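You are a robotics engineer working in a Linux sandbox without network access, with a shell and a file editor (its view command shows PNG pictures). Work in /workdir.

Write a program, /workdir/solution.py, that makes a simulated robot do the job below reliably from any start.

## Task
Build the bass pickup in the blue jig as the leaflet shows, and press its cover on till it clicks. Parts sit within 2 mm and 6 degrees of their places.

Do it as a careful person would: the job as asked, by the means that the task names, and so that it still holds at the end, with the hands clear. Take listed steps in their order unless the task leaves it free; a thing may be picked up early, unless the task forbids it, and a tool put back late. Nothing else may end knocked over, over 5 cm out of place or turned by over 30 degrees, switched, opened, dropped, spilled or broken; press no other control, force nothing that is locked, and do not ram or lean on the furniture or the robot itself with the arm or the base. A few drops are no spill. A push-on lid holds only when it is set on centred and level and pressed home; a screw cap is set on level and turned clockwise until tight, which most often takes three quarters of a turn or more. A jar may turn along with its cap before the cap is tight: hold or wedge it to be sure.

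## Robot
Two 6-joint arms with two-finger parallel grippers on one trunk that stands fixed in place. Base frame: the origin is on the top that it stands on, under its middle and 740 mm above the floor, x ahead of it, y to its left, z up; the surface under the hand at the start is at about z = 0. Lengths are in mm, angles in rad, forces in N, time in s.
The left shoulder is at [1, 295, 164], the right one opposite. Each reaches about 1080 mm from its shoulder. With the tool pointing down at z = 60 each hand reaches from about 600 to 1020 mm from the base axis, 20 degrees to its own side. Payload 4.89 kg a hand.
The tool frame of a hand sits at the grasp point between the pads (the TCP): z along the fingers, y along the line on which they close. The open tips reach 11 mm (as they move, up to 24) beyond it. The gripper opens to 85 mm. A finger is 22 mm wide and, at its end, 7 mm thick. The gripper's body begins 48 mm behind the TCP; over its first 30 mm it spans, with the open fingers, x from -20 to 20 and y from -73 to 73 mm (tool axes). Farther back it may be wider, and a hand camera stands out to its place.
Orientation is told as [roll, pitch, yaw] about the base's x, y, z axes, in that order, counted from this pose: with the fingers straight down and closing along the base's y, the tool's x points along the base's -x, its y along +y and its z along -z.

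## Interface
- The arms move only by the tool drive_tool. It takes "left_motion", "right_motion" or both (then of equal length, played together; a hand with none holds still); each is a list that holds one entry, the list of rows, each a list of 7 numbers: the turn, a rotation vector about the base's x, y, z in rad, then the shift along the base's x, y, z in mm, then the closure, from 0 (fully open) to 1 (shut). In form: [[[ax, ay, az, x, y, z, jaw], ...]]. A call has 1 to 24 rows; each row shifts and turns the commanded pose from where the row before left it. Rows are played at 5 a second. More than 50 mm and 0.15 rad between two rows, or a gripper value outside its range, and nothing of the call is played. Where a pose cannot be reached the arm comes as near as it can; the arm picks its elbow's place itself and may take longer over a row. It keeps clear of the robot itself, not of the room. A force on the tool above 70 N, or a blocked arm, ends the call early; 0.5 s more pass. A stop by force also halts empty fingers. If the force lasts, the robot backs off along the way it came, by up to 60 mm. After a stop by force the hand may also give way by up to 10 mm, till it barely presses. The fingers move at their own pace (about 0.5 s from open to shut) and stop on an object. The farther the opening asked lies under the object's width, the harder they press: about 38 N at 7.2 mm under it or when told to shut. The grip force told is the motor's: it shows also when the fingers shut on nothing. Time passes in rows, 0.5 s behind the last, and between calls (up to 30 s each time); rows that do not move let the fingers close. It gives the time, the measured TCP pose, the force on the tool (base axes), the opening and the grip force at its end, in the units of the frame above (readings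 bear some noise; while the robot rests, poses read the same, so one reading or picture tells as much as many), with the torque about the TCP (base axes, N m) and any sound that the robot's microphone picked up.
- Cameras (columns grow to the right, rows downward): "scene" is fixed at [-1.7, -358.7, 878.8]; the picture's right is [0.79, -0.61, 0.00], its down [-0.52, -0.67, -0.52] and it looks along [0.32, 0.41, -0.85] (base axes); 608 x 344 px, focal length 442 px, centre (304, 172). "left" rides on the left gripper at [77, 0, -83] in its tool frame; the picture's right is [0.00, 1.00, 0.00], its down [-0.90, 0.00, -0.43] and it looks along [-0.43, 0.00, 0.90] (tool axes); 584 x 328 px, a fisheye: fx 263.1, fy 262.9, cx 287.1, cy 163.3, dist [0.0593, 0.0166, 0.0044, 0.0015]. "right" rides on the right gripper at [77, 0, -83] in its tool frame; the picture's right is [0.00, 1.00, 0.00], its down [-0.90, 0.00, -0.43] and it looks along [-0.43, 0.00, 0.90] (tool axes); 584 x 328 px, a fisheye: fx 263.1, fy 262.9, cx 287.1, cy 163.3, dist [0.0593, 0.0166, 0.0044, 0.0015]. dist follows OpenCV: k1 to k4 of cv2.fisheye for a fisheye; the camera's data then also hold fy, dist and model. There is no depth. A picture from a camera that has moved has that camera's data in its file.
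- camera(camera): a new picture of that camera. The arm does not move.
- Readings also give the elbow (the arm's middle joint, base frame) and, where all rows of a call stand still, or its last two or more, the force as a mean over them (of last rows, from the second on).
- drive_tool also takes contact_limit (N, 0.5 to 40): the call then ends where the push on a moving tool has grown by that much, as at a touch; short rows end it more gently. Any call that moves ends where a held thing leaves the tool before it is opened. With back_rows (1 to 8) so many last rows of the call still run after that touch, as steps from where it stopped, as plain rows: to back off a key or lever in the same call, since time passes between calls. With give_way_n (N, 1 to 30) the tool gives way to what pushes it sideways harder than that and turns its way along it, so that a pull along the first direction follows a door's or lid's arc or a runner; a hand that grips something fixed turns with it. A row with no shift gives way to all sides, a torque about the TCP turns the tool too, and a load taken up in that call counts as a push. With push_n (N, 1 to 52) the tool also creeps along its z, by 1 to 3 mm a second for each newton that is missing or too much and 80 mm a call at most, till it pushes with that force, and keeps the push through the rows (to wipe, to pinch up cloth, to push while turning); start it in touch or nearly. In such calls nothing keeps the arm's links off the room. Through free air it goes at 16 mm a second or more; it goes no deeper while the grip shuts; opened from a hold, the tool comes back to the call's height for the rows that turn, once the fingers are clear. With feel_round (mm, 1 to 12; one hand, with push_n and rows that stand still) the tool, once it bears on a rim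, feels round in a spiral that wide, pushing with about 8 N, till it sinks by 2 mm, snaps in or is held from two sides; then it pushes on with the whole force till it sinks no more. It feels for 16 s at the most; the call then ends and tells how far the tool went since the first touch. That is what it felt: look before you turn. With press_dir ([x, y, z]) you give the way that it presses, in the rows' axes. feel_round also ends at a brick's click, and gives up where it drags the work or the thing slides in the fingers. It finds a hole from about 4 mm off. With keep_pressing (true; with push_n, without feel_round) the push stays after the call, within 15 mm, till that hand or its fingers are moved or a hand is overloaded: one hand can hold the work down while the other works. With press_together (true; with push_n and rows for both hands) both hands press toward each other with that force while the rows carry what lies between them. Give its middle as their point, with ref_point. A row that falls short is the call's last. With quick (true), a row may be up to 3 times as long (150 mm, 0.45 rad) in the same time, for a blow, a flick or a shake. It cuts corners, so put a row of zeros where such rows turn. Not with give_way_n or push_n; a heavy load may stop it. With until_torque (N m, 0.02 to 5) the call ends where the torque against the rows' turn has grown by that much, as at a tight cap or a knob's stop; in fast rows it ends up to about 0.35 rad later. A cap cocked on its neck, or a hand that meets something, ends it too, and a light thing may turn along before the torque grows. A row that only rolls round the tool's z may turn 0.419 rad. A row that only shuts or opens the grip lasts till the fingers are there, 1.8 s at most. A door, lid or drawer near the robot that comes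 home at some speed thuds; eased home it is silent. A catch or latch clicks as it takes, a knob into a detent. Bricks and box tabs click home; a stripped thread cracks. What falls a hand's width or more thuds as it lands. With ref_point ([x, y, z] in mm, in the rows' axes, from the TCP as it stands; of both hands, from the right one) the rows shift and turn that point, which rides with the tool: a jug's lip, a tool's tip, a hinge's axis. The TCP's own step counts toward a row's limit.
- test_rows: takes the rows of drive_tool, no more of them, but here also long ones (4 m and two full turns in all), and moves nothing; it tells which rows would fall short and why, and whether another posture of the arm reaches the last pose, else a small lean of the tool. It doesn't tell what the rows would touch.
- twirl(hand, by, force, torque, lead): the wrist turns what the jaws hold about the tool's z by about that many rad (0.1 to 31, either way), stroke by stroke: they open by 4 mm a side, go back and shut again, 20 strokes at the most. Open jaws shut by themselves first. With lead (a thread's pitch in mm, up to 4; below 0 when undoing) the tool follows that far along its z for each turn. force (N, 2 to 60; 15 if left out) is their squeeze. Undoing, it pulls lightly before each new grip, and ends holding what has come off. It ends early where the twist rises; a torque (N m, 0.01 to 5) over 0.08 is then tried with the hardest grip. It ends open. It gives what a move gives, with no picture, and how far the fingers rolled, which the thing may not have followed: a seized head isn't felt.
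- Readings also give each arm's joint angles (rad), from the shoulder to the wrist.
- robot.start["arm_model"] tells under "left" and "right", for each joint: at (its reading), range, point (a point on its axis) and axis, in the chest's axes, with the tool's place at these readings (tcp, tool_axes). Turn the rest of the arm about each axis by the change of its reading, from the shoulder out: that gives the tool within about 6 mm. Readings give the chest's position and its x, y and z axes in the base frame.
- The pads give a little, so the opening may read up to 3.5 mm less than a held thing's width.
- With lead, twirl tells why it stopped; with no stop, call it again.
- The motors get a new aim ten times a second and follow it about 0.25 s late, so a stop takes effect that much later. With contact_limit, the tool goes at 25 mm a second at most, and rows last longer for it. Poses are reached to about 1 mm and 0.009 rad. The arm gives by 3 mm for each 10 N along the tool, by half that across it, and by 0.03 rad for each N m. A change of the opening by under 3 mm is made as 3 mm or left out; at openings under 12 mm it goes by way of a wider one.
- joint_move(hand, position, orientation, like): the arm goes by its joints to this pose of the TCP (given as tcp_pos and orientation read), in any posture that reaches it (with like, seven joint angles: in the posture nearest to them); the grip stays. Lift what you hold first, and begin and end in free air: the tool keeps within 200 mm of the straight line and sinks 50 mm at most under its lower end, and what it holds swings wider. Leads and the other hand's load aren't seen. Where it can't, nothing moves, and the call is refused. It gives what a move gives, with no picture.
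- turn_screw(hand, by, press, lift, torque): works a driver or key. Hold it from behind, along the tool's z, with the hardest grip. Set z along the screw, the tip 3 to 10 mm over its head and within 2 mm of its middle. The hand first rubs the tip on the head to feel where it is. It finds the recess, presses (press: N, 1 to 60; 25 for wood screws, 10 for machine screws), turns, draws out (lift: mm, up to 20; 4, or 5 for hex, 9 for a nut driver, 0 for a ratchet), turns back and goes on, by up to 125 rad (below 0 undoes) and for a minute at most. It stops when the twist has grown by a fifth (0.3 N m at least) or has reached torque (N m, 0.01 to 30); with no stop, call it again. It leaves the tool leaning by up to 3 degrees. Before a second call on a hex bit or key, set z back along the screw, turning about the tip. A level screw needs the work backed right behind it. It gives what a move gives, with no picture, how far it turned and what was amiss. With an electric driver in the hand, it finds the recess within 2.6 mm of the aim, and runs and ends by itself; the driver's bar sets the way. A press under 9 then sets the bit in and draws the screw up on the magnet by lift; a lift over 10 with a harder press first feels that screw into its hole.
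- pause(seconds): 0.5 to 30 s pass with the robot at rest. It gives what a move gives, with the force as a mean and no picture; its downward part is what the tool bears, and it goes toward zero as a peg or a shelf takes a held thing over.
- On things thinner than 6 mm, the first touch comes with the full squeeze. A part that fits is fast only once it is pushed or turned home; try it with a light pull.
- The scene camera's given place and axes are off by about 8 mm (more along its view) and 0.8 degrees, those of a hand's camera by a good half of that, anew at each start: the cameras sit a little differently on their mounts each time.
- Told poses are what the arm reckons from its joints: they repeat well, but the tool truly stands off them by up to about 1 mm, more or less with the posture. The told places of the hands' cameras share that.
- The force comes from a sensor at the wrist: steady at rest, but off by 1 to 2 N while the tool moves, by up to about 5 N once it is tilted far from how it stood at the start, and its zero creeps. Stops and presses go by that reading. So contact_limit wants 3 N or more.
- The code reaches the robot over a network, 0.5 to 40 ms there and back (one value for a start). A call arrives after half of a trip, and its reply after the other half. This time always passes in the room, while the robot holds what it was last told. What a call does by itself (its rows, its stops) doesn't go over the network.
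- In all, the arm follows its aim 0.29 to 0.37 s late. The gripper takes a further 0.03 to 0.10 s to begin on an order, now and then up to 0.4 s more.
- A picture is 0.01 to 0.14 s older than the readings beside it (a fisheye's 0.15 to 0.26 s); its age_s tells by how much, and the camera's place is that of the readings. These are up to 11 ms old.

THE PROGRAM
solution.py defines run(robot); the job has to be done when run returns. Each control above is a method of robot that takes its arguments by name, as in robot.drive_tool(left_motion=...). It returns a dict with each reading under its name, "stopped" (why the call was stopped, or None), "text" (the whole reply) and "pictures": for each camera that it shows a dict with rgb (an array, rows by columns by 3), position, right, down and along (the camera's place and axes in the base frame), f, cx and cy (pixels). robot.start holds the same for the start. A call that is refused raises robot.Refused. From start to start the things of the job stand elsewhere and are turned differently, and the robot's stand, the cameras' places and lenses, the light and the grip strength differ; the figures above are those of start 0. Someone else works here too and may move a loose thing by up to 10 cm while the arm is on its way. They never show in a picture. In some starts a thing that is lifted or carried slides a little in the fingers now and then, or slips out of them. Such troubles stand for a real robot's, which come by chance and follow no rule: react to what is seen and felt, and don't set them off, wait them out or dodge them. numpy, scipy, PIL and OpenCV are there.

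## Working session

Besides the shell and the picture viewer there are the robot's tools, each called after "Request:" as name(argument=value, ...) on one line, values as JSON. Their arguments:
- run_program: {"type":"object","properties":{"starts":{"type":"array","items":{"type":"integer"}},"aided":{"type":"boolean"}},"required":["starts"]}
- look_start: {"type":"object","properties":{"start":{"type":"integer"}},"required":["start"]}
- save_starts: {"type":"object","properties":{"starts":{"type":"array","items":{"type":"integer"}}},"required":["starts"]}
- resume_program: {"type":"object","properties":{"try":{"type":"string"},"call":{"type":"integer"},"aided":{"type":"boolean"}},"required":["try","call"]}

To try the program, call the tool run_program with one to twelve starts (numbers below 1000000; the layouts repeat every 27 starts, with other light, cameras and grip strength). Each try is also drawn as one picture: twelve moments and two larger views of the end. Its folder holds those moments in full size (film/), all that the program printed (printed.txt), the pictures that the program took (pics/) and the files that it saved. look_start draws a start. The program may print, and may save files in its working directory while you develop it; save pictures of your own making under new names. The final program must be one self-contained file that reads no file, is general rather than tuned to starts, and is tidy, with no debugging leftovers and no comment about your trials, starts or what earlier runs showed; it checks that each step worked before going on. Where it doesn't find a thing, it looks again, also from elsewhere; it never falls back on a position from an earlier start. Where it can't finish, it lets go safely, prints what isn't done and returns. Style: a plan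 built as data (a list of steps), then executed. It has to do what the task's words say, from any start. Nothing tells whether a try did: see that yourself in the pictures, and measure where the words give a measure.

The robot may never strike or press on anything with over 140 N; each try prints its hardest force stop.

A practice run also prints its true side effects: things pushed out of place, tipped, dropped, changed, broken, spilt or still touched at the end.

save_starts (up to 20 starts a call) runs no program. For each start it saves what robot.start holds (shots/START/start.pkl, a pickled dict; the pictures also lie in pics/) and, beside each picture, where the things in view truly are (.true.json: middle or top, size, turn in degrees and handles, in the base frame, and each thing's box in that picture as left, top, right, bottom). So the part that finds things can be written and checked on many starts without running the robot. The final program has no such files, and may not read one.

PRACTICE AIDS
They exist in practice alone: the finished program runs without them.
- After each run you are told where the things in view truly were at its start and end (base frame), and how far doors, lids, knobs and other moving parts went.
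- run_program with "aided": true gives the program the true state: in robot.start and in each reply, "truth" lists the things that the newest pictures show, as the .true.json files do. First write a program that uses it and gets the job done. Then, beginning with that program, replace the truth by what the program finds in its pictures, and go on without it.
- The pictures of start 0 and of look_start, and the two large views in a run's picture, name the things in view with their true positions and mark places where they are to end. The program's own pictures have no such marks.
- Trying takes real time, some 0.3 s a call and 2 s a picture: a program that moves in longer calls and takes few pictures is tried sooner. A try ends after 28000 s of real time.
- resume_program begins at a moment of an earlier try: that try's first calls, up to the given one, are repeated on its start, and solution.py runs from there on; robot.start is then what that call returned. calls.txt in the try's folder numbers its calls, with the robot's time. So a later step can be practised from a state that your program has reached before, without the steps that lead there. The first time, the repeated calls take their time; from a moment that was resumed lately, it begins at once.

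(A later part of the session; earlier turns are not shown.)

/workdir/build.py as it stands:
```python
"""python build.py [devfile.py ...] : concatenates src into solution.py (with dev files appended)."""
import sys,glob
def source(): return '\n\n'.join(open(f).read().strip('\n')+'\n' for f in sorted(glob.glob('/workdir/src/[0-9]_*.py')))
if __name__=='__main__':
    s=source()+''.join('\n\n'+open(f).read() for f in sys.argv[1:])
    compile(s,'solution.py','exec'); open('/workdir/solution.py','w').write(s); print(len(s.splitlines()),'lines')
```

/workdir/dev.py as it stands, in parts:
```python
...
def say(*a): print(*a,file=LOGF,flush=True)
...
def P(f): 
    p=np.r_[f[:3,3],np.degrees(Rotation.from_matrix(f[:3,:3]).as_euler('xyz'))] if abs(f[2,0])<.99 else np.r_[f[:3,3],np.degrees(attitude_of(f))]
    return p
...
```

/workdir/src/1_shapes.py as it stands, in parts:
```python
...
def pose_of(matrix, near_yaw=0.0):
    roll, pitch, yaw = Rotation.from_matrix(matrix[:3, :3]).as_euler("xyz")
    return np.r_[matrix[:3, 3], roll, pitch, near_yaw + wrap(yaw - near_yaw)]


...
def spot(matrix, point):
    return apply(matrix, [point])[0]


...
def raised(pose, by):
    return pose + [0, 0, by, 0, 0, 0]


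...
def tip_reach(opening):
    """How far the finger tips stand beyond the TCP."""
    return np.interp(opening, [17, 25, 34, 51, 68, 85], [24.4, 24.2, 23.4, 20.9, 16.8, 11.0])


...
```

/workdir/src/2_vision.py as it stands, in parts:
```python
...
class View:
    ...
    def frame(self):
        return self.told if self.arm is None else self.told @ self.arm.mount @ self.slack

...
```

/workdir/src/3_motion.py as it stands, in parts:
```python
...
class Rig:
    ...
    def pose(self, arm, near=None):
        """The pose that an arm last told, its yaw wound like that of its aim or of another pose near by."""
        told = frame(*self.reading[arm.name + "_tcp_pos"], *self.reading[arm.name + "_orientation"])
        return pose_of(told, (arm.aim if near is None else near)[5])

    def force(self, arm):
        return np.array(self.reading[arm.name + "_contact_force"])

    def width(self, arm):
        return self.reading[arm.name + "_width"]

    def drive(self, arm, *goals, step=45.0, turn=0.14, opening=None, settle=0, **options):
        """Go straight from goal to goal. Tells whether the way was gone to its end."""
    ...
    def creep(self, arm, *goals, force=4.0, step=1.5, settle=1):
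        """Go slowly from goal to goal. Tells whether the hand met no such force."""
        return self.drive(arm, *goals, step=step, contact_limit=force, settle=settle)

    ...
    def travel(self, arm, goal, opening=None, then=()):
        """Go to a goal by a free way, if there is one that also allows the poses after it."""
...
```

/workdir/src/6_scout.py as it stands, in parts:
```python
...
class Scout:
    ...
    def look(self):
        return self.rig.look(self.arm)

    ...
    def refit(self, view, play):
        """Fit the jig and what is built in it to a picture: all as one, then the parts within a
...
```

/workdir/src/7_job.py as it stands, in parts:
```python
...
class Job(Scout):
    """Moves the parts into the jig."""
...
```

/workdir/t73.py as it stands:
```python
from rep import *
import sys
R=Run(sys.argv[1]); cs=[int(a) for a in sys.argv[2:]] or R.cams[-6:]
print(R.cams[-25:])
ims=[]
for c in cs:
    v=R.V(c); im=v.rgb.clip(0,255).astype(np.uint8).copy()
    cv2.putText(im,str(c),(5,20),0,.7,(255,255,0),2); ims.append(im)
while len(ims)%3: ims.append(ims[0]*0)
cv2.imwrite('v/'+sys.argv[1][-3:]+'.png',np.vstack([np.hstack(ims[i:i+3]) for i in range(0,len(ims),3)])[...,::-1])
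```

```bash
cd /workdir && cat src/2_vision.py
```

```text
# ---------------------------------------------------------------- pictures

def camera_frame(picture):
    result = np.eye(4)
    axes = np.array([picture["right"], picture["down"], picture["along"]], float).T
    result[:3, :3] = Rotation.from_matrix(axes).as_matrix()
    result[:3, 3] = picture["position"]
    return result


def tint_of(picture):
    """The colour cast of a camera, from the greys in one of its pictures."""
    logs = np.log(cv2.GaussianBlur(np.asarray(picture["rgb"], np.float32), (0, 0), 1) + 1).reshape(-1, 3)
    logs = logs[(logs.min(1) > 3.5) & (logs.max(1) < 5.5)]
    casts, tint = logs - logs.mean(1, keepdims=True), np.zeros(3, np.float32)
    for radius in (0.25, 0.1, 0.06):
        tint = np.median(np.vstack([[tint], casts[norm(casts - tint, axis=1) < radius]]), 0)
    return np.exp(tint)


class View:
    """A picture with its lens, its place and the hand that shows in it."""

    def __init__(self, picture, arm=None, opening=85.0):
        self.rgb = np.asarray(picture["rgb"], np.float32)
        self.focal = np.array([picture["f"], picture.get("fy", picture["f"])])
        self.centre = np.array([picture["cx"], picture["cy"]])
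        self.bend = np.array(picture["dist"]) if picture.get("model") == "fisheye" else None
        self.told, self.arm, self.fingers = camera_frame(picture), arm, []
        self.slack = np.eye(4)
        self.edge_maps, self.outlines_only = {}, False
        if arm is not None:
            self.rgb = np.minimum(self.rgb / arm.tint, 255 / arm.tint.max())
            self.hand = self.told @ inv(arm.camera)
            grown = np.array(finger_boxes(opening)) + np.array([-1.0, 1.0])[:, None] * [1.2, 0.3, 1.2]
            self.fingers = [Thing(Shape("fingers", grown), self.hand)]

    @property
    def frame(self):
        return self.told if self.arm is None else self.told @ self.arm.mount @ self.slack

    @property
    def eye(self):
        return self.frame[:3, 3]

    def middle(self):
        """The point of the bench in the middle of the part of the picture that no finger hides."""
        way = self.frame[:3, :3] @ [0, -0.15, 1]
        return self.eye - way * self.eye[2] / min(way[2], -0.5)

    def project(self, points):
        place = self.frame
        local = (points - place[:3, 3]) @ place[:3, :3]
        aside = np.hypot(local[..., 0], local[..., 1]) + 1e-9
        angle = np.arctan2(aside, local[..., 2])
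        if self.bend is None:
            radius = np.tan(np.minimum(angle, 1.4))
        else:
            radius = angle * (1 + angle ** 2 * np.polyval(self.bend[::-1], angle ** 2))
        return local[..., :2] * (radius / aside)[..., None] * self.focal + self.centre

    def inside(self, pixels, border=4):
        size = np.array(self.rgb.shape[1::-1])
        within = ((pixels > border) & (pixels < size - 1 - border)).all(-1)
        return within if self.bend is None else within & (norm(pixels - self.centre, axis=-1) < 300)

    def shows(self, points, things=()):
        return self.inside(self.project(points)) & ~hidden(points, self.eye, [*things, *self.fingers])

    def sees(self, points, things=()):
        """Which points it shows, and not behind the cloth."""
        column, row = np.clip(self.project(points).round(), 0, np.array(self.rgb.shape[1::-1]) - 1).astype(int).T
        return self.shows(points, things) & ~self.cloth[row, column]

    def sample(self, pixels, image=None, how=cv2.INTER_LINEAR):
        """The picture's values at a table of pixels."""
        return cv2.remap(self.rgb if image is None else image, pixels.astype(np.float32), None, how,
                         borderMode=cv2.BORDER_REPLICATE)

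    def edge_map(self, blur):
        if blur not in self.edge_maps:
            self.edge_maps[blur] = cv2.GaussianBlur(self.edge_map(0), (0, 0), blur) if blur else edge_map(self.rgb)
        return self.edge_maps[blur]

    def colours(self):
        """The logarithms of the red, the green and the blue."""
        return np.moveaxis(np.log(cv2.GaussianBlur(self.rgb, (0, 0), 1) + 8), 2, 0)

    def cloth(self):
        """Where the picture shows the red cloth."""
        red, green, blue = self.colours()
        return ndimage.binary_opening((red - green > 0.36) & (green - blue < 0.35 * (red - green)), np.ones((5, 5)))

    def blueness(self):
        """The same picture in black and white: white where it is blue."""
        red, _, blue = self.colours()
        result = copy.copy(self)
        result.rgb = np.dstack([np.interp(blue - red, [0.08, 0.2], [0, 255]).astype(np.float32)] * 3)
        result.edge_maps, result.outlines_only = {}, True
        return result

    def without(self, grounds, things):
        """The same picture, blind to the cloth, to things and to the known edges and empty holes of
        what they lie on."""
        blind = self.cloth.astype(np.uint8)
        behind = apply(self.frame, [(0, 0, -500)])
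        for thing in [*things, *self.fingers]:
            if thing not in grounds and not hidden(behind, self.eye, [thing])[0]:
                for outline in self.project(apply(thing.frame, face_outlines(thing.shape.boxes))):
                    cv2.fillPoly(blind, [outline.round().astype(np.int32)], 1)
        known = np.zeros(blind.shape + (2,), np.float32)
        for ground in grounds:
            for hole in ground.shape.holes:
                _, pixels, normals = trace(self, ground.frame, ring(*hole, POLE_RADIUS + 0.15, 16))
                clear = edge_support(self, pixels + np.array([-1, 0, 1])[:, None, None] * normals, normals, 0).max(0)
                if ndimage.uniform_filter1d(clear, 4, mode="wrap").min() > 0.5:
                    cv2.fillConvexPoly(blind, cv2.convexHull(pixels.round().astype(np.int32)), 1)
            edges = visible_edges(ground, self, grounds[1:])[0]
            ends = [self.project(apply(ground.frame, edges[:, :3] + 3.8 * side * edges[:, 3:6])) for side in SIDES]
            for start, end, (x, y) in zip(*ends, unit(ends[1] - ends[0])):
                cv2.line(known, (16 * start).astype(int), (16 * end).astype(int), (y * y - x * x, -2 * x * y), 3, shift=4)
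        edges = self.edge_map(0) * (1 - cv2.dilate(blind, np.ones((5, 5))))[..., None]
        result = copy.copy(self)
        result.edge_maps = {0: edges * ((unit(edges) * known).sum(2, keepdims=True) < 0.7)}
        return result


def edge_map(rgb):
    """For each pixel an edge's doubled direction, of length 1 for a clear edge and 0 for none or for
    the broad slope of a shadow."""
    image = cv2.GaussianBlur(np.log(rgb + 25), (0, 0), 0.8)
    across, down = slopes = [cv2.Sobel(image, -1, dx, 1 - dx, scale=1 / 8) for dx in (1, 0)]
    broad = sum(slope * cv2.GaussianBlur(slope, (0, 0), 4) for slope in slopes).sum(2)
    narrow = np.clip(1 - broad / ((across ** 2 + down ** 2).sum(2) + 1e-9), 0, 1)
    doubled = np.dstack([(across ** 2 - down ** 2).sum(2), 2 * (across * down).sum(2)]) * narrow[..., None] ** 2
    return doubled / (norm(doubled, axis=2, keepdims=True) + 0.022 ** 2)


def facing(shape, frames, eye):
    """The frames of a round shape turned about its axis, and end for end, to face the eye."""
    if not shape.round:
        return frames
    toward = eye - frames[..., :3, 3]
    axis = frames[..., :3, 2] * np.sign((frames[..., :3, 2] * toward).sum(-1, keepdims=True))
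    side = unit(np.cross(axis, toward))
    result = frames.copy()
    result[..., :3, :3] = np.stack([np.cross(side, axis), side, axis], -1)
    return result


def trace(view, frames, edges):
    """Edge samples as points in space, as pixels and as unit normals in the picture."""
    points = apply(frames, edges[:, :3])
    pixels = view.project(points)
    along = unit(view.project(apply(frames, edges[:, :3] + 0.1 * edges[:, 3:6])) - pixels)
    return points, pixels, along[..., ::-1] * [-1, 1]


def visible_edges(thing, view, others):
    place = facing(thing.shape, thing.frame, view.eye)
    screens = [other for other in others if other is not thing] + ([] if thing.shape.round else [thing])
    points = apply(place, thing.shape.edges[:, :3])
    shown = view.shows(points, screens)
    if view.outlines_only:
        shown &= ~hidden(2 * points - view.eye, view.eye, [thing])
    return thing.shape.edges[shown], place


def find_edges(view, pixels, normals, reach):
    """How far along each normal the picture's edge lies, and how clear it is (0 to 1)."""
    offsets = np.arange(-reach - 1, reach + 1.01, 0.25)
    along = normals[:, ::-1] * [-1, 1]
    profile = np.mean([view.sample((pixels + side * along)[:, None] + normals[:, None] * offsets[:, None],
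                                   how=cv2.INTER_CUBIC) for side in (-1.2, 0, 1.2)], 0)
    slope, offsets = norm(profile[:, 6:] - profile[:, :-6], axis=2) / 1.5, offsets[3:-3]
    peaks = (slope[:, 1:-1] >= slope[:, :-2]) & (slope[:, 1:-1] > slope[:, 2:])
    merit = peaks * slope[:, 1:-1] * np.exp(-0.5 * (offsets[1:-1] / reach) ** 2)
    best, rows = merit.argmax(1) + 1, np.arange(len(pixels))
    before, top, after = (slope[rows, best + k] for k in (-1, 0, 1))
    fine = np.clip(0.5 * (before - after) / np.minimum(before - 2 * top + after, -1e-6), -1, 1)
    level = top / (norm(profile[rows, best + 3], axis=1) + 60)
    return offsets[best] + 0.25 * fine, np.clip((level - 0.015) / 0.035, 0, 1) * (merit.max(1) > 0)


def crowded(pixels, normals, all_pixels, all_normals):
    """Which samples have a parallel edge so near that the two blur into one."""
    apart = all_pixels[None] - pixels[:, None]
    across = abs((apart * normals[:, None]).sum(2))
    parallel = abs(normals @ all_normals.T) > 0.96
    return (parallel & (across > 0.5) & (across < 2.4) & (norm(apart, axis=2) < 7)).any(1)


def measure(group, view, others, reach):
    """Compare the drawings of things with a picture: points, their misses in pixels, weights and
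    the change of each miss with a shift of its point."""
    traced = []
    for thing in group:
        edges, place = visible_edges(thing, view, [*group, *others])
        traced.append((*trace(view, place, edges), edges[:, 6]))
    points, pixels, normals, shares = (np.concatenate(column) for column in zip(*traced))
    if not len(points):
        return points, np.zeros(0), np.zeros(0), points
    miss, weight = find_edges(view, pixels, normals, reach)
    weight = weight * shares * np.where(crowded(pixels, normals, pixels, normals), 0.3, 1)
    slopes = np.stack([((view.project(points + 0.01 * axis) - pixels) * normals).sum(1) / 0.01
                       for axis in np.eye(3)], 1)
    return points, miss, weight, slopes


def levers(place, points, slopes):
    """How the misses change as the points are nudged in the axes of a frame."""
    return np.hstack([slopes @ place[:3, :3], np.cross(points - place[:3, 3], slopes) @ place[:3, :3]])


def trust(miss, weight, reach):
    return weight / (1 + (miss / max(0.4, reach / 4)) ** 2)


def fit(group, views, spread, others=(), reaches=(2.5, 2, 1.5, 1.25, 1.25), expected=None):
    """Move things, as one piece, onto the edges in the pictures. `spread` tells how far the first
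    may lie from where it is expected, along and about its own axes."""
    lead = group[0]
    expected = lead.frame if expected is None else expected
    stiffness = 1 / np.array(spread, float) ** 2
    for reach in reaches:
        matrix, vector = np.diag(stiffness), stiffness * step_between(lead.frame, expected)
        for view in views:
            points, miss, weight, slopes = measure(group, view, others, reach)
            rows = levers(lead.frame, points, slopes)
            weighted = rows.T * trust(miss, weight, reach)
            matrix, vector = matrix + weighted @ rows, vector + weighted @ miss
        shift(group, lead.frame @ nudge(np.linalg.solve(matrix, vector)))


def shift(group, new_frame):
    """Put the first thing of a group at a new frame and take the others along."""
    change = new_frame @ inv(group[0].frame)
    for thing in group:
        thing.frame = change @ thing.frame


def agreement(group, views, others=(), within=1.0):
    """The share of the visible edges of things that the pictures bear out to within some pixels, on
    their poorer way: lengthwise or crosswise."""
    found, count = np.zeros(2), np.zeros(2)
    for thing, view in itertools.product(group, views):
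        edges, place = visible_edges(thing, view, others)
        if len(edges):
            _, pixels, normals = trace(view, place, edges)
            miss, weight = find_edges(view, pixels, normals, within + 0.5)
            parallel = edge_support(view, pixels[None], normals[None], 0)[0] > 0.1
            found += ((abs(miss) < within) * np.minimum(2 * weight, 1) * parallel) @ edges[:, 3:5] ** 2
            count += (edges[:, 3:5] ** 2).sum(0)
    return (found / np.maximum(count, 0.25 * (group[0].shape.edges[:, 3:5] ** 2).sum(0))).min()


def edge_support(view, pixels, normals, blur):
    doubled = view.sample(pixels, view.edge_map(blur))
    return (doubled[..., 0] * (normals[..., 0] ** 2 - normals[..., 1] ** 2)
            + doubled[..., 1] * 2 * normals[..., 0] * normals[..., 1])


def support(thing, frames, views, others, blur, most=120):
    """For each of many frames near a thing's own, how well its edges would lie on the pictures'."""
    total = np.zeros(len(frames))
    for view in views:
        edges, _ = visible_edges(thing, view, others)
        if len(edges):
            picked = edges[np.linspace(0, len(edges) - 1, min(most, len(edges))).astype(int)]
            _, pixels, normals = trace(view, facing(thing.shape, frames, view.eye), picked)
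            total += edge_support(view, pixels, normals, blur) @ picked[:, 6] * len(edges) / len(picked)
    return total


def home_in(thing, views, spread, others=(), rounds=4, tries=700):
    """Search round a thing's frame, ever more narrowly, for the one that the pictures support best."""
    random = np.random.default_rng(0)
    spread = np.array(spread, float)
    middle, scatter = np.zeros(6), np.diag(spread ** 2)
    for blur in np.geomspace(2.0, 0.7, rounds).round(1):
        steps = random.multivariate_normal(middle, scatter, tries)
        steps[0] = middle
        merit = support(thing, thing.frame @ nudge(steps), views, others, blur)
        best = steps[np.argsort(-merit)[:tries // 35]]
        middle = best[0]
        scatter = (best - middle).T @ (best - middle) / len(best) + np.diag((0.04 * spread) ** 2)
    thing.frame = thing.frame @ nudge(middle)


def calibrate(arm, views, targets, others, reaches):
    """Find how the camera truly sits on its mount, from views of things that stand on the bench."""
    stiffness = 1 / np.r_[[8, 8, 8, 0.02, 0.02, 0.02], np.tile([20, 20, 0.01, 1e-5, 1e-5, 0.1], len(targets)),
                          np.tile([0.3, 0.3, 0.3, 0.0012, 0.0012, 0.0012], len(views))] ** 2
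    for reach in reaches:
        state = np.concatenate([step_between(np.eye(4), arm.mount), np.zeros(6 * len(targets))]
                               + [step_between(np.eye(4), view.slack) for view in views])
        matrix, vector = np.diag(stiffness), -stiffness * state
        for (k, view), (j, target) in itertools.product(enumerate(views), enumerate(targets)):
            points, miss, weight, slopes = measure([target], view, [*targets, *others], reach)
            rows = np.zeros((len(points), len(state) // 6, 6))
            rows[:, 0] = -levers(view.frame, points, slopes)
            rows[:, 1 + j] = levers(target.frame, points, slopes)
            rows[:, 1 + len(targets) + k] = rows[:, 0] * (reach <= 4)
            rows = rows.reshape(len(points), len(state))
            weighted = rows.T * trust(miss, weight, reach)
            matrix, vector = matrix + weighted @ rows, vector + weighted @ miss
        steps = iter(nudge(np.linalg.solve(matrix, vector).reshape(-1, 6)))
        arm.mount = arm.mount @ next(steps)
        for target in targets:
            target.frame = target.frame @ next(steps)
        for view in views:
            view.slack = view.slack @ next(steps)


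class Chart:
    """A level grid, onto which pictures are laid to search them at a true scale."""

    def __init__(self, middle, half, cell):
        self.xs, self.ys = (np.arange(-h, h + cell / 2, cell) + m for m, h in zip(middle, half))
        self.cell = cell

    def points(self, z):
        x, y = np.meshgrid(self.xs, self.ys, indexing="ij")
        return np.dstack([x, y, np.full(x.shape, float(z))])

    def lay(self, view, z, things=()):
        """The picture as it would look from straight above, and where it tells anything."""
        points = self.points(z)
        coarse = points[::4, ::4]
        clear = view.shows(coarse.reshape(-1, 3), things).reshape(coarse.shape[:2])
        clear = np.kron(ndimage.binary_erosion(clear, border_value=1), np.ones((4, 4), bool))
        return view.sample(view.project(points), how=cv2.INTER_CUBIC).clip(0, 255), clear[:len(self.xs), :len(self.ys)]

    def stamp(self, points, values, size):
        """A square kernel with values put at level offsets from its middle."""
        half = int(size / self.cell) + 2
        kernel = np.zeros((2 * half + 1, 2 * half + 1), np.float32)
        cells = np.round(points[:, :2] / self.cell).astype(int) + half
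        np.add.at(kernel, tuple(cells.T), values)
        return kernel

    def peaks(self, merit, least, apart, most):
        """The cells of the highest separate peaks."""
        tops = (merit == ndimage.maximum_filter(merit, 2 * int(apart / self.cell) + 1)) & (merit > least)
        return sorted(zip(*np.nonzero(tops)), key=lambda cell: -merit[cell])[:most]


def slide(image, kernel):
    return cv2.filter2D(image, -1, kernel, borderType=cv2.BORDER_CONSTANT)


def match_outline(shape, view, chart, foot):
    """The likeliest level frames of a shape in one picture, by its top edges. Those that run
    crosswise count as much as those that run lengthwise, however few they are."""
    top = np.bincount(np.round(shape.edges[:, 2]).astype(int)).argmax()
    edges = shape.edges[abs(shape.edges[:, 2] - top) < 1]
    weights = (edges[:, 3:5] ** 2 / (edges[:, 3:5] ** 2).sum(0)).mean(1)
    image, clear = chart.lay(view, foot + top)
    clear = clear & view.sample(view.project(chart.points(foot + top)), view.edge_map(0)).any(2)
    doubled = cv2.GaussianBlur(edge_map(image) * clear[..., None], (0, 0), 1.0)
    size, yaws, merits = norm(edges[:, :2], axis=1).max(), np.arange(0, np.pi, 0.06), []
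    for yaw in yaws:
        points = apply(frame(yaw=yaw), edges[:, :3])
        turn = 2 * (np.arctan2(edges[:, 4], edges[:, 3]) + yaw)
        merits.append(slide(doubled[..., 0], chart.stamp(points, np.cos(turn) * weights, size))
                      - slide(doubled[..., 1], chart.stamp(points, np.sin(turn) * weights, size)))
    merit, best = np.max(merits, 0), np.argmax(merits, 0)
    return [(merit[i, j], frame(chart.xs[i], chart.ys[j], foot, yaw=yaws[best[i, j]]))
            for i, j in chart.peaks(merit, 0.2, 10, 8)]


def find_trays(views):
    """The bench's frame, roughly, from where the pictures show two wooden trays; else None."""
    chart = Chart((380, 0), (330, 750), 5)
    wood, seen = 0, 0
    for view in views:
        image, clear = chart.lay(view, TRAY_TOP)
        red, green, blue = np.moveaxis(np.log(image + 5), 2, 0)
        warm = red - blue - np.percentile((red - blue)[clear], 35) if clear.any() else red * 0
        wood = wood + clear * ((warm > 0.35) & (green - blue > 0.45 * (red - blue)))
        seen = seen + clear
    vote = (np.minimum(1.5 * wood / np.maximum(seen, 1), 1) - 0.3 * (seen > 0)).astype(np.float32)
    grid = Chart((0, 0), (160, 315), 5).points(TRAY_TOP - 1).reshape(-1, 3)
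    gap = gaps(grid, [Thing(TRAYS, np.eye(4))])
    values = np.where(gap < 0, 1.0, np.where(gap < 25, -1.0, 0.0)) / (gap < 0).sum()
    merit = slide(vote, chart.stamp(grid, values, 320))
    merit[chart.xs < 220] = 0
    for i, j in chart.peaks(merit, 0.25, 100, 1):
        return frame(chart.xs[i], chart.ys[j])
    return None


def find_blue_jig(views, chart, screens):
    """The jig's frame, give or take half a turn, from where the pictures show its blue; else None."""
    views = [view.blueness() for view in views]
    blue, seen = 0, 0
    for image, clear in (chart.lay(view, 15, screens) for view in views):
        blue, seen = blue + clear * (image[..., 0] / 127.5 - 1), seen + clear
    vote = (blue / np.maximum(seen, 1)).astype(np.float32)
    grid = Chart((0, 0), (110, 75), chart.cell).points(0).reshape(-1, 3)
    out = (abs(grid[:, :2]) - JIG.high[:2]).max(1)
    margin, around = (out < -2) & (out > -18), (out > 6) & (out < 22)
    values, yaws = (margin / margin.sum() - around / around.sum()) / 2, np.arange(0, np.pi, 0.06)
    merits = [slide(vote, chart.stamp(apply(frame(yaw=yaw), grid), values, 140)) for yaw in yaws]
    for i, j in chart.peaks(np.max(merits, 0), 0.72, 100, 1):
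        jig = Thing(JIG, frame(chart.xs[i], chart.ys[j], yaw=yaws[np.argmax(merits, 0)[i, j]]))
        fit([jig], views, (8, 8, 0.01, 1e-5, 1e-5, 0.08), screens, (12, 8, 6, 4, 3))
        return jig.frame
    return None
```

```bash
cd /workdir && export OMP_NUM_THREADS=1 OPENBLAS_NUM_THREADS=1 && python t73.py 029_start176 286 289 293 296 314 332; tail -60 /tmp/l176.txt | cut -c1-220
```

```text
[404, 412, 415, 419, 422, 430, 433, 437, 440, 448, 451, 455, 458, 466, 469, 473, 476, 484, 487, 491, 494, 502, 505, 509, 512]
 confirm #314 coil True [294.74  87.15   0.22   0.41  -0.16 171.17] 0.81
!! far coil: the hand met something before it got to the coil
 seek coil missing 0  [294.58  87.02   0.45  -0.31   0.39 171.26] 0.91
 search coil [294.74  87.15   0.22] missing 0 [array([294.58,  87.02,   0.45,  -0.31,   0.39, 171.26])]
 grasp right at [294.58  87.02   0.45  -0.31   0.39 171.26] cost 3.2 [300.27  85.97  32.41   0.31  -0.39  -8.74] 24.0 30.5 True
 confirm #332 coil True [294.33  87.05   0.45  -0.31   0.32 171.2 ] 0.77
!! far coil: the hand met something before it got to the coil
 seek coil missing 0  [294.43  87.     0.17   0.04   0.17 171.25] 0.9
 search coil [294.33  87.05   0.45] missing 0 [array([294.43,  87.  ,   0.17,   0.04,   0.17, 171.25])]
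 grasp right at [294.43  87.     0.17   0.04   0.17 171.25] cost 4.4 [282.48  88.86  32.06  -0.04  -0.17  -8.75] 24.0 30.5 True
 confirm #350 coil True [294.77  87.06   0.12   0.04   0.1  171.19] 0.83
!! far coil: the hand met something before it got to the coil
 seek coil missing 0  [294.42  86.99   0.14   0.09   0.12 171.25] 0.91
 search coil [294.77  87.06   0.12] missing 0 [array([294.42,  86.99,   0.14,   0.09,   0.12, 171.25])]
 grasp right at [294.42  86.99   0.14   0.09   0.12 171.25] cost 4.4 [306.22  85.22  32.09  -0.09  -0.12  -8.75] 24.0 30.5 True
 confirm #368 coil True [294.54  87.05   0.16   0.09   0.13 171.23] 0.7
!! far coil: the hand met something before it got to the coil
 seek coil missing 0  [294.35  87.05   0.07  -0.13   0.04 171.25] 0.91
 search coil [294.54  87.05   0.16] missing 0 [array([294.35,  87.05,   0.07,  -0.13,   0.04, 171.25])]
 grasp right at [294.35  87.05   0.07  -0.13   0.04 171.25] cost 5.9 [274.55  90.02  31.98   0.13  -0.04  -8.75] 24.0 30.5 True
 confirm #386 coil True [294.67  87.11   0.1   -0.13   0.06 171.19] 0.83
!! far coil: the hand met something before it got to the coil
 seek coil missing 0  [294.44  86.92   0.13   0.46   0.03 171.28] 0.9
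 search coil [294.67  87.11   0.1 ] missing 0 [array([294.44,  86.92,   0.13,   0.46,   0.03, 171.28])]
 grasp right at [294.44  86.92   0.13   0.46   0.03 171.28] cost 7.9 [264.81  91.72  32.04  -0.46  -0.03  -8.72] 24.0 30.5 False
 confirm #404 coil True [294.62  86.89   0.16   0.46   0.03 171.16] 0.89
!! far coil: the hand met something before it got to the coil
 seek coil missing 0  [294.54  86.87   0.26  -0.03   0.25 171.29] 0.89
 search coil [294.62  86.89   0.16] missing 0 [array([294.54,  86.87,   0.26,  -0.03,   0.25, 171.29])]
 grasp right at [294.54  86.87   0.26  -0.03   0.25 171.29] cost 6.0 [314.17  83.85  32.27   0.03  -0.25  -8.71] 24.0 30.5 True
 confirm #422 coil True [294.64  86.98   0.22  -0.03   0.21 171.29] 0.81
!! far coil: the hand met something before it got to the coil
 seek coil missing 0  [294.4   86.69   0.78   1.53  -0.46 171.24] 0.91
 search coil [294.64  86.98   0.22] missing 0 [array([294.4 ,  86.69,   0.78,   1.53,  -0.46, 171.24])]
 grasp right at [294.4   86.69   0.78   1.53  -0.46 171.24] cost 9.9 [255.25  93.59  33.01  -1.53   0.46  -8.76] 24.0 30.5 False
 confirm #440 coil True [294.01  86.64   0.85   1.52  -0.39 171.18] 0.88
!! far coil: the hand met something before it got to the coil
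 seek coil missing 0  [294.44  87.08   0.13   0.23   0.08 171.24] 0.91
 search coil [294.01  86.64   0.85] missing 0 [array([294.44,  87.08,   0.13,   0.23,   0.08, 171.24])]
 grasp right at [294.44  87.08   0.13   0.23   0.08 171.24] cost 11.9 [244.99  94.82  31.98  -0.23  -0.08  -8.76] 24.0 30.5 False
 confirm #458 coil True [294.26  87.06   0.07   0.23   0.01 171.2 ] 0.88
!! far coil: the hand met something before it got to the coil
 seek coil missing 0  [294.41  87.05   0.23   0.09   0.21 171.26] 0.9
 search coil [294.26  87.06   0.07] missing 0 [array([294.41,  87.05,   0.23,   0.09,   0.21, 171.26])]
 grasp right at [294.41  87.05   0.23   0.09   0.21 171.26] cost 17.0 [294.3   87.12  32.16  -0.09  -0.21  -8.74] 24.0 30.5 True
 confirm #476 coil True [294.6   86.73   0.12   0.09   0.13 171.26] 0.77
!! far coil: the hand met something before it got to the coil
 seek coil missing 0  [294.47  87.15   0.17  -0.3    0.11 171.27] 0.9
 search coil [294.6   86.73   0.12] missing 0 [array([294.47,  87.15,   0.17,  -0.3 ,   0.11, 171.27])]
 grasp right at [294.47  87.15   0.17  -0.3    0.11 171.27] cost 18.2 [288.46  87.91  32.08   0.3   -0.11  -8.73] 24.0 30.5 True
 confirm #494 coil True [294.66  86.93   0.08  -0.3    0.05 171.2 ] 0.8
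!! far coil: the hand met something before it got to the coil
 seek coil missing 0  [294.6   86.98   0.44   0.21   0.39 171.32] 0.88
 search coil [294.66  86.93   0.08] missing 0 [array([294.6 ,  86.98,   0.44,   0.21,   0.39, 171.32])]
 grasp right at [294.6   86.98   0.44   0.21   0.39 171.32] cost 18.2 [300.33  86.22  32.4   -0.21  -0.39  -8.68] 24.0 30.5 True
 confirm #512 coil True [294.35  87.11   0.44   0.21   0.34 171.18] 0.77
!! far coil: the hand met something before it got to the coil
!! Stopped: the far coil could not be fitted
!! Not done: far coil, near coil, far pole piece 1, far pole piece 2, far pole piece 3, far pole piece 4, far pole piece 5, near pole piece 1, near pole piece 2, near pole piece 3, near pole
END calls 518 cpu 84 MB 355
```

View /workdir/v/176.png

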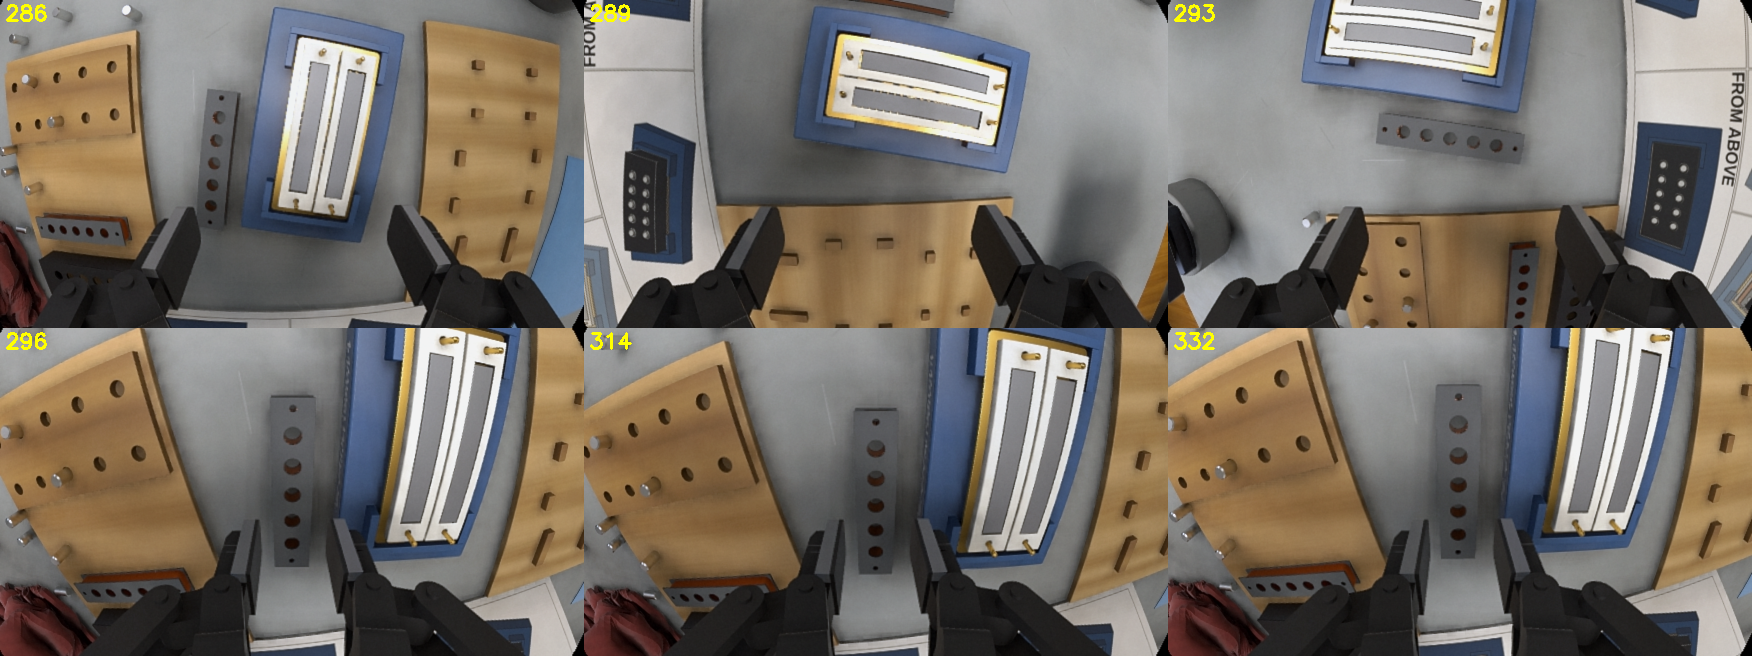

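```bash
cd /workdir && grep -n -A8 'confirm #296\|confirm #314\|confirm #332\|confirm #458' runs/029_start176/log.txt | grep '#' | cut -c1-230; grep -n 'confirm\|mount' runs/029_start176/log.txt | head -20; cat runs/029_start176/printed.txt | head; ls runs/029_start176 | head -80
```

```text
275: confirm #296 coil True [294.44  87.01   0.17   0.26  -0.3  171.17] 0.79
276-   #297 r n1 d [ -0.14  -0.05 -19.93]  -> [294.4  86.5  56.4] [  -2    5 -152] F [-0.5  0.   0.2] w 30.8  
277-   #298 r n5 d [ -0.     0.1  -17.79] co=5 -> [294.9  86.9  39.1] [  -2    4 -152] F [-0.5 -0.3  0.5] w 30.8  
278-   #299 r n6 d [-0.12 -0.   -7.  ] co=4.0 -> [294.5  86.   35.8] [  -2    5 -152] F [-0.8 -0.8  0.4] w 30.8 STOP 
279-   #300 r n4 d [ 0.14  0.08 25.  ]  -> [294.3  86.7  60.7] [  -2    4 -152] F [-0.4 -0.2 -0.1] w 30.8  
281-   #301 r n3 d [ 0.  0. 25.]  -> [294.2  86.9  86. ] [  -2    4 -152] F [-0.7 -0.1 -0.6] w 30.8  
282-   #303 r n5 d [23.85  0.1  33.9 ]  -> [318.1  86.2 119.9] [ -4 249  -7] F [-0.8  0.2 -1.3] w 84.7  
283-   #306 r n14 d [-3.82 89.17 -0.05]  -> [314.9 176.2 120. ] [  -2  248 1567] F [-0.1 -0.3  0.3] w 84.7  
290: confirm #314 coil True [294.74  87.15   0.22   0.41  -0.16 171.17] 0.81
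291-   #315 r n1 d [  0.53  -0.16 -19.87]  -> [288.4  87.9  56.6] [ -10    2 -155] F [ 0.  -0.2 -0.2] w 30.8  
292-   #316 r n5 d [  0.11  -0.01 -17.83] co=5 -> [288.9  88.3  38.9] [ -10    2 -155] F [-0.4 -0.2  0.8] w 30.8  
293-   #317 r n6 d [-0.02 -0.09 -6.92] co=4.0 -> [288.9  88.2  38.4] [ -10    2 -155] F [-0.1 -0.6  1. ] w 30.8 STOP 
294-   #318 r n4 d [ 0.09  0.18 25.  ]  -> [288.7  88.1  63.2] [ -10    2 -155] F [ 0.1 -0.1 -0.2] w 30.8  
296-   #319 r n3 d [ 0.  0. 25.]  -> [289.4  88.1  88.2] [ -10    2 -155] F [ 0.4 -0.2 -1. ] w 30.8  
297-   #321 r n5 d [29.61 -1.08 31.44]  -> [319.   87.  120.1] [  7 255  -2] F [-1.1 -0.3 -0.6] w 85.1  
298-   #324 r n14 d [-3.99 88.97 -0.11]  -> [315.2 175.6 119.5] [   5  249 1569] F [-0.6 -0.4 -0.1] w 85.1  
305: confirm #332 coil True [294.33  87.05   0.45  -0.31   0.32 171.2 ] 0.77
306-   #333 r n1 d [ -0.27  -0.32 -20.09]  -> [300.   86.2  57.5] [   7   -7 -152] F [ 0.3  0.3 -0.3] w 30.4  
307-   #334 r n5 d [  0.07  -0.07 -18.03] co=5 -> [300.4  86.5  39.4] [   7   -7 -152] F [-0.1 -1.   0.2] w 30.4  
308-   #335 r n6 d [-0.08 -0.18 -7.  ] co=4.0 -> [300.5  86.1  37.1] [   7   -7 -152] F [ 0.1 -0.7  0.1] w 30.0 STOP 
309-   #336 r n4 d [-0.17 -0.12 25.  ]  -> [300.3  85.9  62.5] [   7   -7 -152] F [-0.2 -0.1  0. ] w 30.4  
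311-   #337 r n3 d [ 0.  0. 25.]  -> [300.1  86.1  87.4] [   7   -7 -152] F [-0.3 -0.2 -1.4] w 30.4  
312-   #339 r n5 d [18.21  1.15 32.46]  -> [319.1  87.8 119.9] [  0 253   0] F [-0.3  0.  -0.6] w 85.1  
313-   #342 r n14 d [-4.16 88.7  -0.05]  -> [314.9 176.2 120.1] [   2  249 1567] F [ 0.4 -0.7 -1.5] w 85.1  
410: confirm #458 coil True [294.26  87.06   0.07   0.23   0.01 171.2 ] 0.88
411-   #459 r n1 d [ -0.1   -0.43 -19.94]  -> [244.9  95.1  56.5] [  -3   -2 -154] F [-0.5  0.7  0.6] w 31.2  
412-   #460 r n5 d [ -0.03  -0.17 -17.85] co=5 -> [244.8  95.5  38.4] [  -3   -4 -154] F [-0.4  0.  -0.2] w 31.2  
413-   #461 r n6 d [ 0.01 -0.27 -6.82] co=4.0 -> [244.8  94.8  36.6] [  -3   -4 -154] F [-0.9 -1.2  0.6] w 30.8 STOP 
414-   #462 r n4 d [-0.01  0.1  25.  ]  -> [244.8  94.5  61.2] [  -3   -4 -154] F [ 0.2  0.1 -0.6] w 31.2  
416-   #463 r n3 d [ 0.  0. 25.]  -> [244.8  94.7  86.6] [  -3   -4 -154] F [ 0.1 -0.8  0.1] w 31.2  
417-   #465 r n5 d [73.39 -7.69 33.21]  -> [318.4  87.3 120. ] [  3 253   4] F [-0.3  0.5 -0.4] w 84.7  
418-   #468 r n14 d [-3.99 88.86 -0.08]  -> [314.9 175.6 119.4] [   0  249 1567] F [-1.  -0.1 -0.4] w 84.7  
33:mount [-2.89  2.04  9.17 -0.48  0.1   0.36]
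57: confirm #80 baseplate True [403.52 350.93  14.42  -0.5   -0.03  91.43] 0.97
87: confirm #108 spacer True [290.37 347.61  14.11   0.3   -0.25  91.5 ] 0.96
119: confirm #138 spacer True [334.39 348.9   14.21   0.06   0.01  91.44] 0.98
149: confirm #166 magnet True [250.44 346.76  13.81  -0.23   0.11  91.58] 1.0
172: confirm #192 magnet True [208.87 344.45  14.05   0.17  -0.06  91.41] 0.99
206: confirm #223 magnet True [268.74 278.81   9.23  -9.66   0.93  84.6 ] 0.76
222: confirm #242 magnet True [274.09 278.89   7.99  -0.65  -0.07  81.85] 1.0
256: confirm #273 coil True [316.94 -22.46   7.92  -0.1   -0.08  89.96] 0.97
275: confirm #296 coil True [294.44  87.01   0.17   0.26  -0.3  171.17] 0.79
290: confirm #314 coil True [294.74  87.15   0.22   0.41  -0.16 171.17] 0.81
305: confirm #332 coil True [294.33  87.05   0.45  -0.31   0.32 171.2 ] 0.77
320: confirm #350 coil True [294.77  87.06   0.12   0.04   0.1  171.19] 0.83
335: confirm #368 coil True [294.54  87.05   0.16   0.09   0.13 171.23] 0.7
350: confirm #386 coil True [294.67  87.11   0.1   -0.13   0.06 171.19] 0.83
365: confirm #404 coil True [294.62  86.89   0.16   0.46   0.03 171.16] 0.89
380: confirm #422 coil True [294.64  86.98   0.22  -0.03   0.21 171.29] 0.81
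395: confirm #440 coil True [294.01  86.64   0.85   1.52  -0.39 171.18] 0.88
410: confirm #458 coil True [294.26  87.06   0.07   0.23   0.01 171.2 ] 0.88
425: confirm #476 coil True [294.6   86.73   0.12   0.09   0.13 171.26] 0.77
far magnet: the magnet slipped out of the fingers
near magnet: the fingers missed the magnet
far coil: the coil slipped out of the fingers
far coil: the hand met something before it got to the coil
far coil: the hand met something before it got to the coil
far coil: the hand met something before it got to the coil
far coil: the hand met something before it got to the coil
far coil: the hand met something before it got to the coil
far coil: the hand met something before it got to the coil
far coil: the hand met something before it got to the coil
calls.txt
film
film.png
log.txt
o080_confirm.jpg
o089_sight.jpg
o092_sight.jpg
o105_seat.jpg
o108_confirm.jpg
o117_sight.jpg
o120_sight.jpg
o135_seat.jpg
o138_confirm.jpg
o147_sight.jpg
o150_sight.jpg
o163_seat.jpg
o166_confirm.jpg
o192_confirm.jpg
o205_sight.jpg
o208_sight.jpg
o220_seat.jpg
o223_confirm.jpg
o242_confirm.jpg
o255_sight.jpg
o258_sight.jpg
o270_seat.jpg
o273_confirm.jpg
o296_confirm.jpg
o314_confirm.jpg
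o332_confirm.jpg
o350_confirm.jpg
o368_confirm.jpg
o386_confirm.jpg
o404_confirm.jpg
o422_confirm.jpg
o440_confirm.jpg
o458_confirm.jpg
o476_confirm.jpg
o494_confirm.jpg
o512_confirm.jpg
pics
printed.txt
solution.py
state00.pkl
state01.pkl
state02.pkl
state03.pkl
state04.pkl
state05.pkl
vlog.pkl
```

```bash
cd /workdir && grep -n '^==' runs/029_start176/log.txt; cat > e16.py <<'EOF'
def build(job,step):
    rig,arm=job.rig,job.arm
    jig=job.built['jig'].frame
    say('jig',P(jig))
    side=-np.sign(jig[1,1])
    def pose_at(t,z,op):
        return pose_of(jig@frame(0,side*(50.1+op/2+t),z+tip_reach(op))@frame(yaw=np.pi*(jig[0,0]<0)),0)
    for op in (30.5,):
        rig.travel(arm,pose_at(8,70,op),op)
        v=job.look(); job.refit(v,0); jig=job.built['jig'].frame; say('jig',P(jig),'middle',arm.middle)
        for t in (6,7,8,9,10,11,12,13,14,15,16,17,18,20):
            rig.drive(arm,pose_at(t,24,op),step=8,settle=2)
            ok=rig.creep(arm,pose_at(t,1.5,op),force=3,step=0.5)
            p=spot(inv(jig),rig.pose(arm)[:3])
            say('T',t,ok,'t now',round(abs(p[1])-50.1-rig.width(arm)/2,2),'h',round(20-(p[2]-tip_reach(op)),2),rig.force(arm))
            rig.drive(arm,raised(arm.aim,6),step=2)
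    v=job.look(); job.refit(v,0); say('jig',P(job.built['jig'].frame))
    raise SystemExit
Job.build=build
EOF
cat > cfg.py <<'EOF'
RESUME=('/workdir/runs/029_start176/state05.pkl',5,270)
EOF
python build.py dev.py cfg.py e16.py
```

```text
54:== 0 baseplate after call 77 t=120.2 cpu=43
84:== 1 far spacer after call 105 t=159.4 cpu=43
116:== 2 near spacer after call 135 t=201.2 cpu=45
146:== 3 far magnet after call 163 t=240.1 cpu=46
203:== 4 near magnet after call 220 t=325.0 cpu=56
253:== 5 far coil after call 270 t=395.1 cpu=61
2364 lines
```

Request:
resume_program(try="029_start176", call=270)

```text
start 176: the program ran to its end; ended at 536 s after 53 calls; force stops 0; side effects: none; picture: runs/030_start176/film.png
truly, at the start (base frame, mm): blue pickup jig middle [269.0, 170.0, 17.0], turned -10.0 degrees; brass baseplate middle [403.0, 350.0, 25.0], turned -89.0 degrees; white spacer frame middle [290.0, 347.0, 18.0], turned -89.0 degrees; grey magnet bar middle [208.0, 345.0, 18.0], turned -89.0 degrees; copper-wound coil middle [317.0, -22.0, 15.0], turned -90.0 degrees; white spacer frame middle [334.0, 348.0, 18.0], turned -89.0 degrees; grey magnet bar middle [250.0, 346.0, 18.0], turned -89.0 degrees; copper-wound coil middle [359.0, -61.0, 15.0], turned -89.0 degrees; steel pole piece middle [318.0, -114.0, 18.0], turned -19.0 degrees; steel pole piece middle [302.0, -162.0, 10.0], turned 28.0 degrees; steel pole piece middle [153.0, -63.0, 10.0], turned 106.0 degrees; steel pole piece middle [166.0, -126.0, 10.0], turned -134.0 degrees; steel pole piece middle [213.0, -96.0, 18.0], turned 56.0 degrees; steel pole piece middle [167.0, 16.0, 10.0], turned -139.0 degrees; steel pole piece middle [374.0, -170.0, 5.0], turned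 -3.0 degrees; steel pole piece middle [254.0, -64.0, 18.0], turned -179.0 degrees
truly, at the end (base frame, mm): blue pickup jig middle [269.0, 170.0, 17.0], turned -10.0 degrees; brass baseplate middle [269.0, 171.0, 38.0], turned -10.0 degrees; white spacer frame middle [271.0, 184.0, 34.0], turned -10.0 degrees; grey magnet bar middle [271.0, 183.0, 34.0], turned -9.0 degrees; copper-wound coil middle [317.0, -22.0, 15.0], turned -90.0 degrees; white spacer frame middle [266.0, 159.0, 34.0], turned -9.0 degrees; grey magnet bar middle [266.0, 159.0, 34.0], turned -10.0 degrees; copper-wound coil middle [359.0, -61.0, 15.0], turned -89.0 degrees; steel pole piece middle [318.0, -114.0, 18.0], turned -19.0 degrees; steel pole piece middle [302.0, -162.0, 10.0], turned 28.0 degrees; steel pole piece middle [153.0, -63.0, 10.0], turned 106.0 degrees; steel pole piece middle [166.0, -126.0, 10.0], turned -134.0 degrees; steel pole piece middle [213.0, -96.0, 18.0], turned 56.0 degrees; steel pole piece middle [167.0, 16.0, 10.0], turned -139.0 degrees; steel pole piece middle [374.0, -170.0, 5.0], turned -3.0 degrees; steel pole piece middle [254.0, -64.0, 18.0], turned -179.0 degrees
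```

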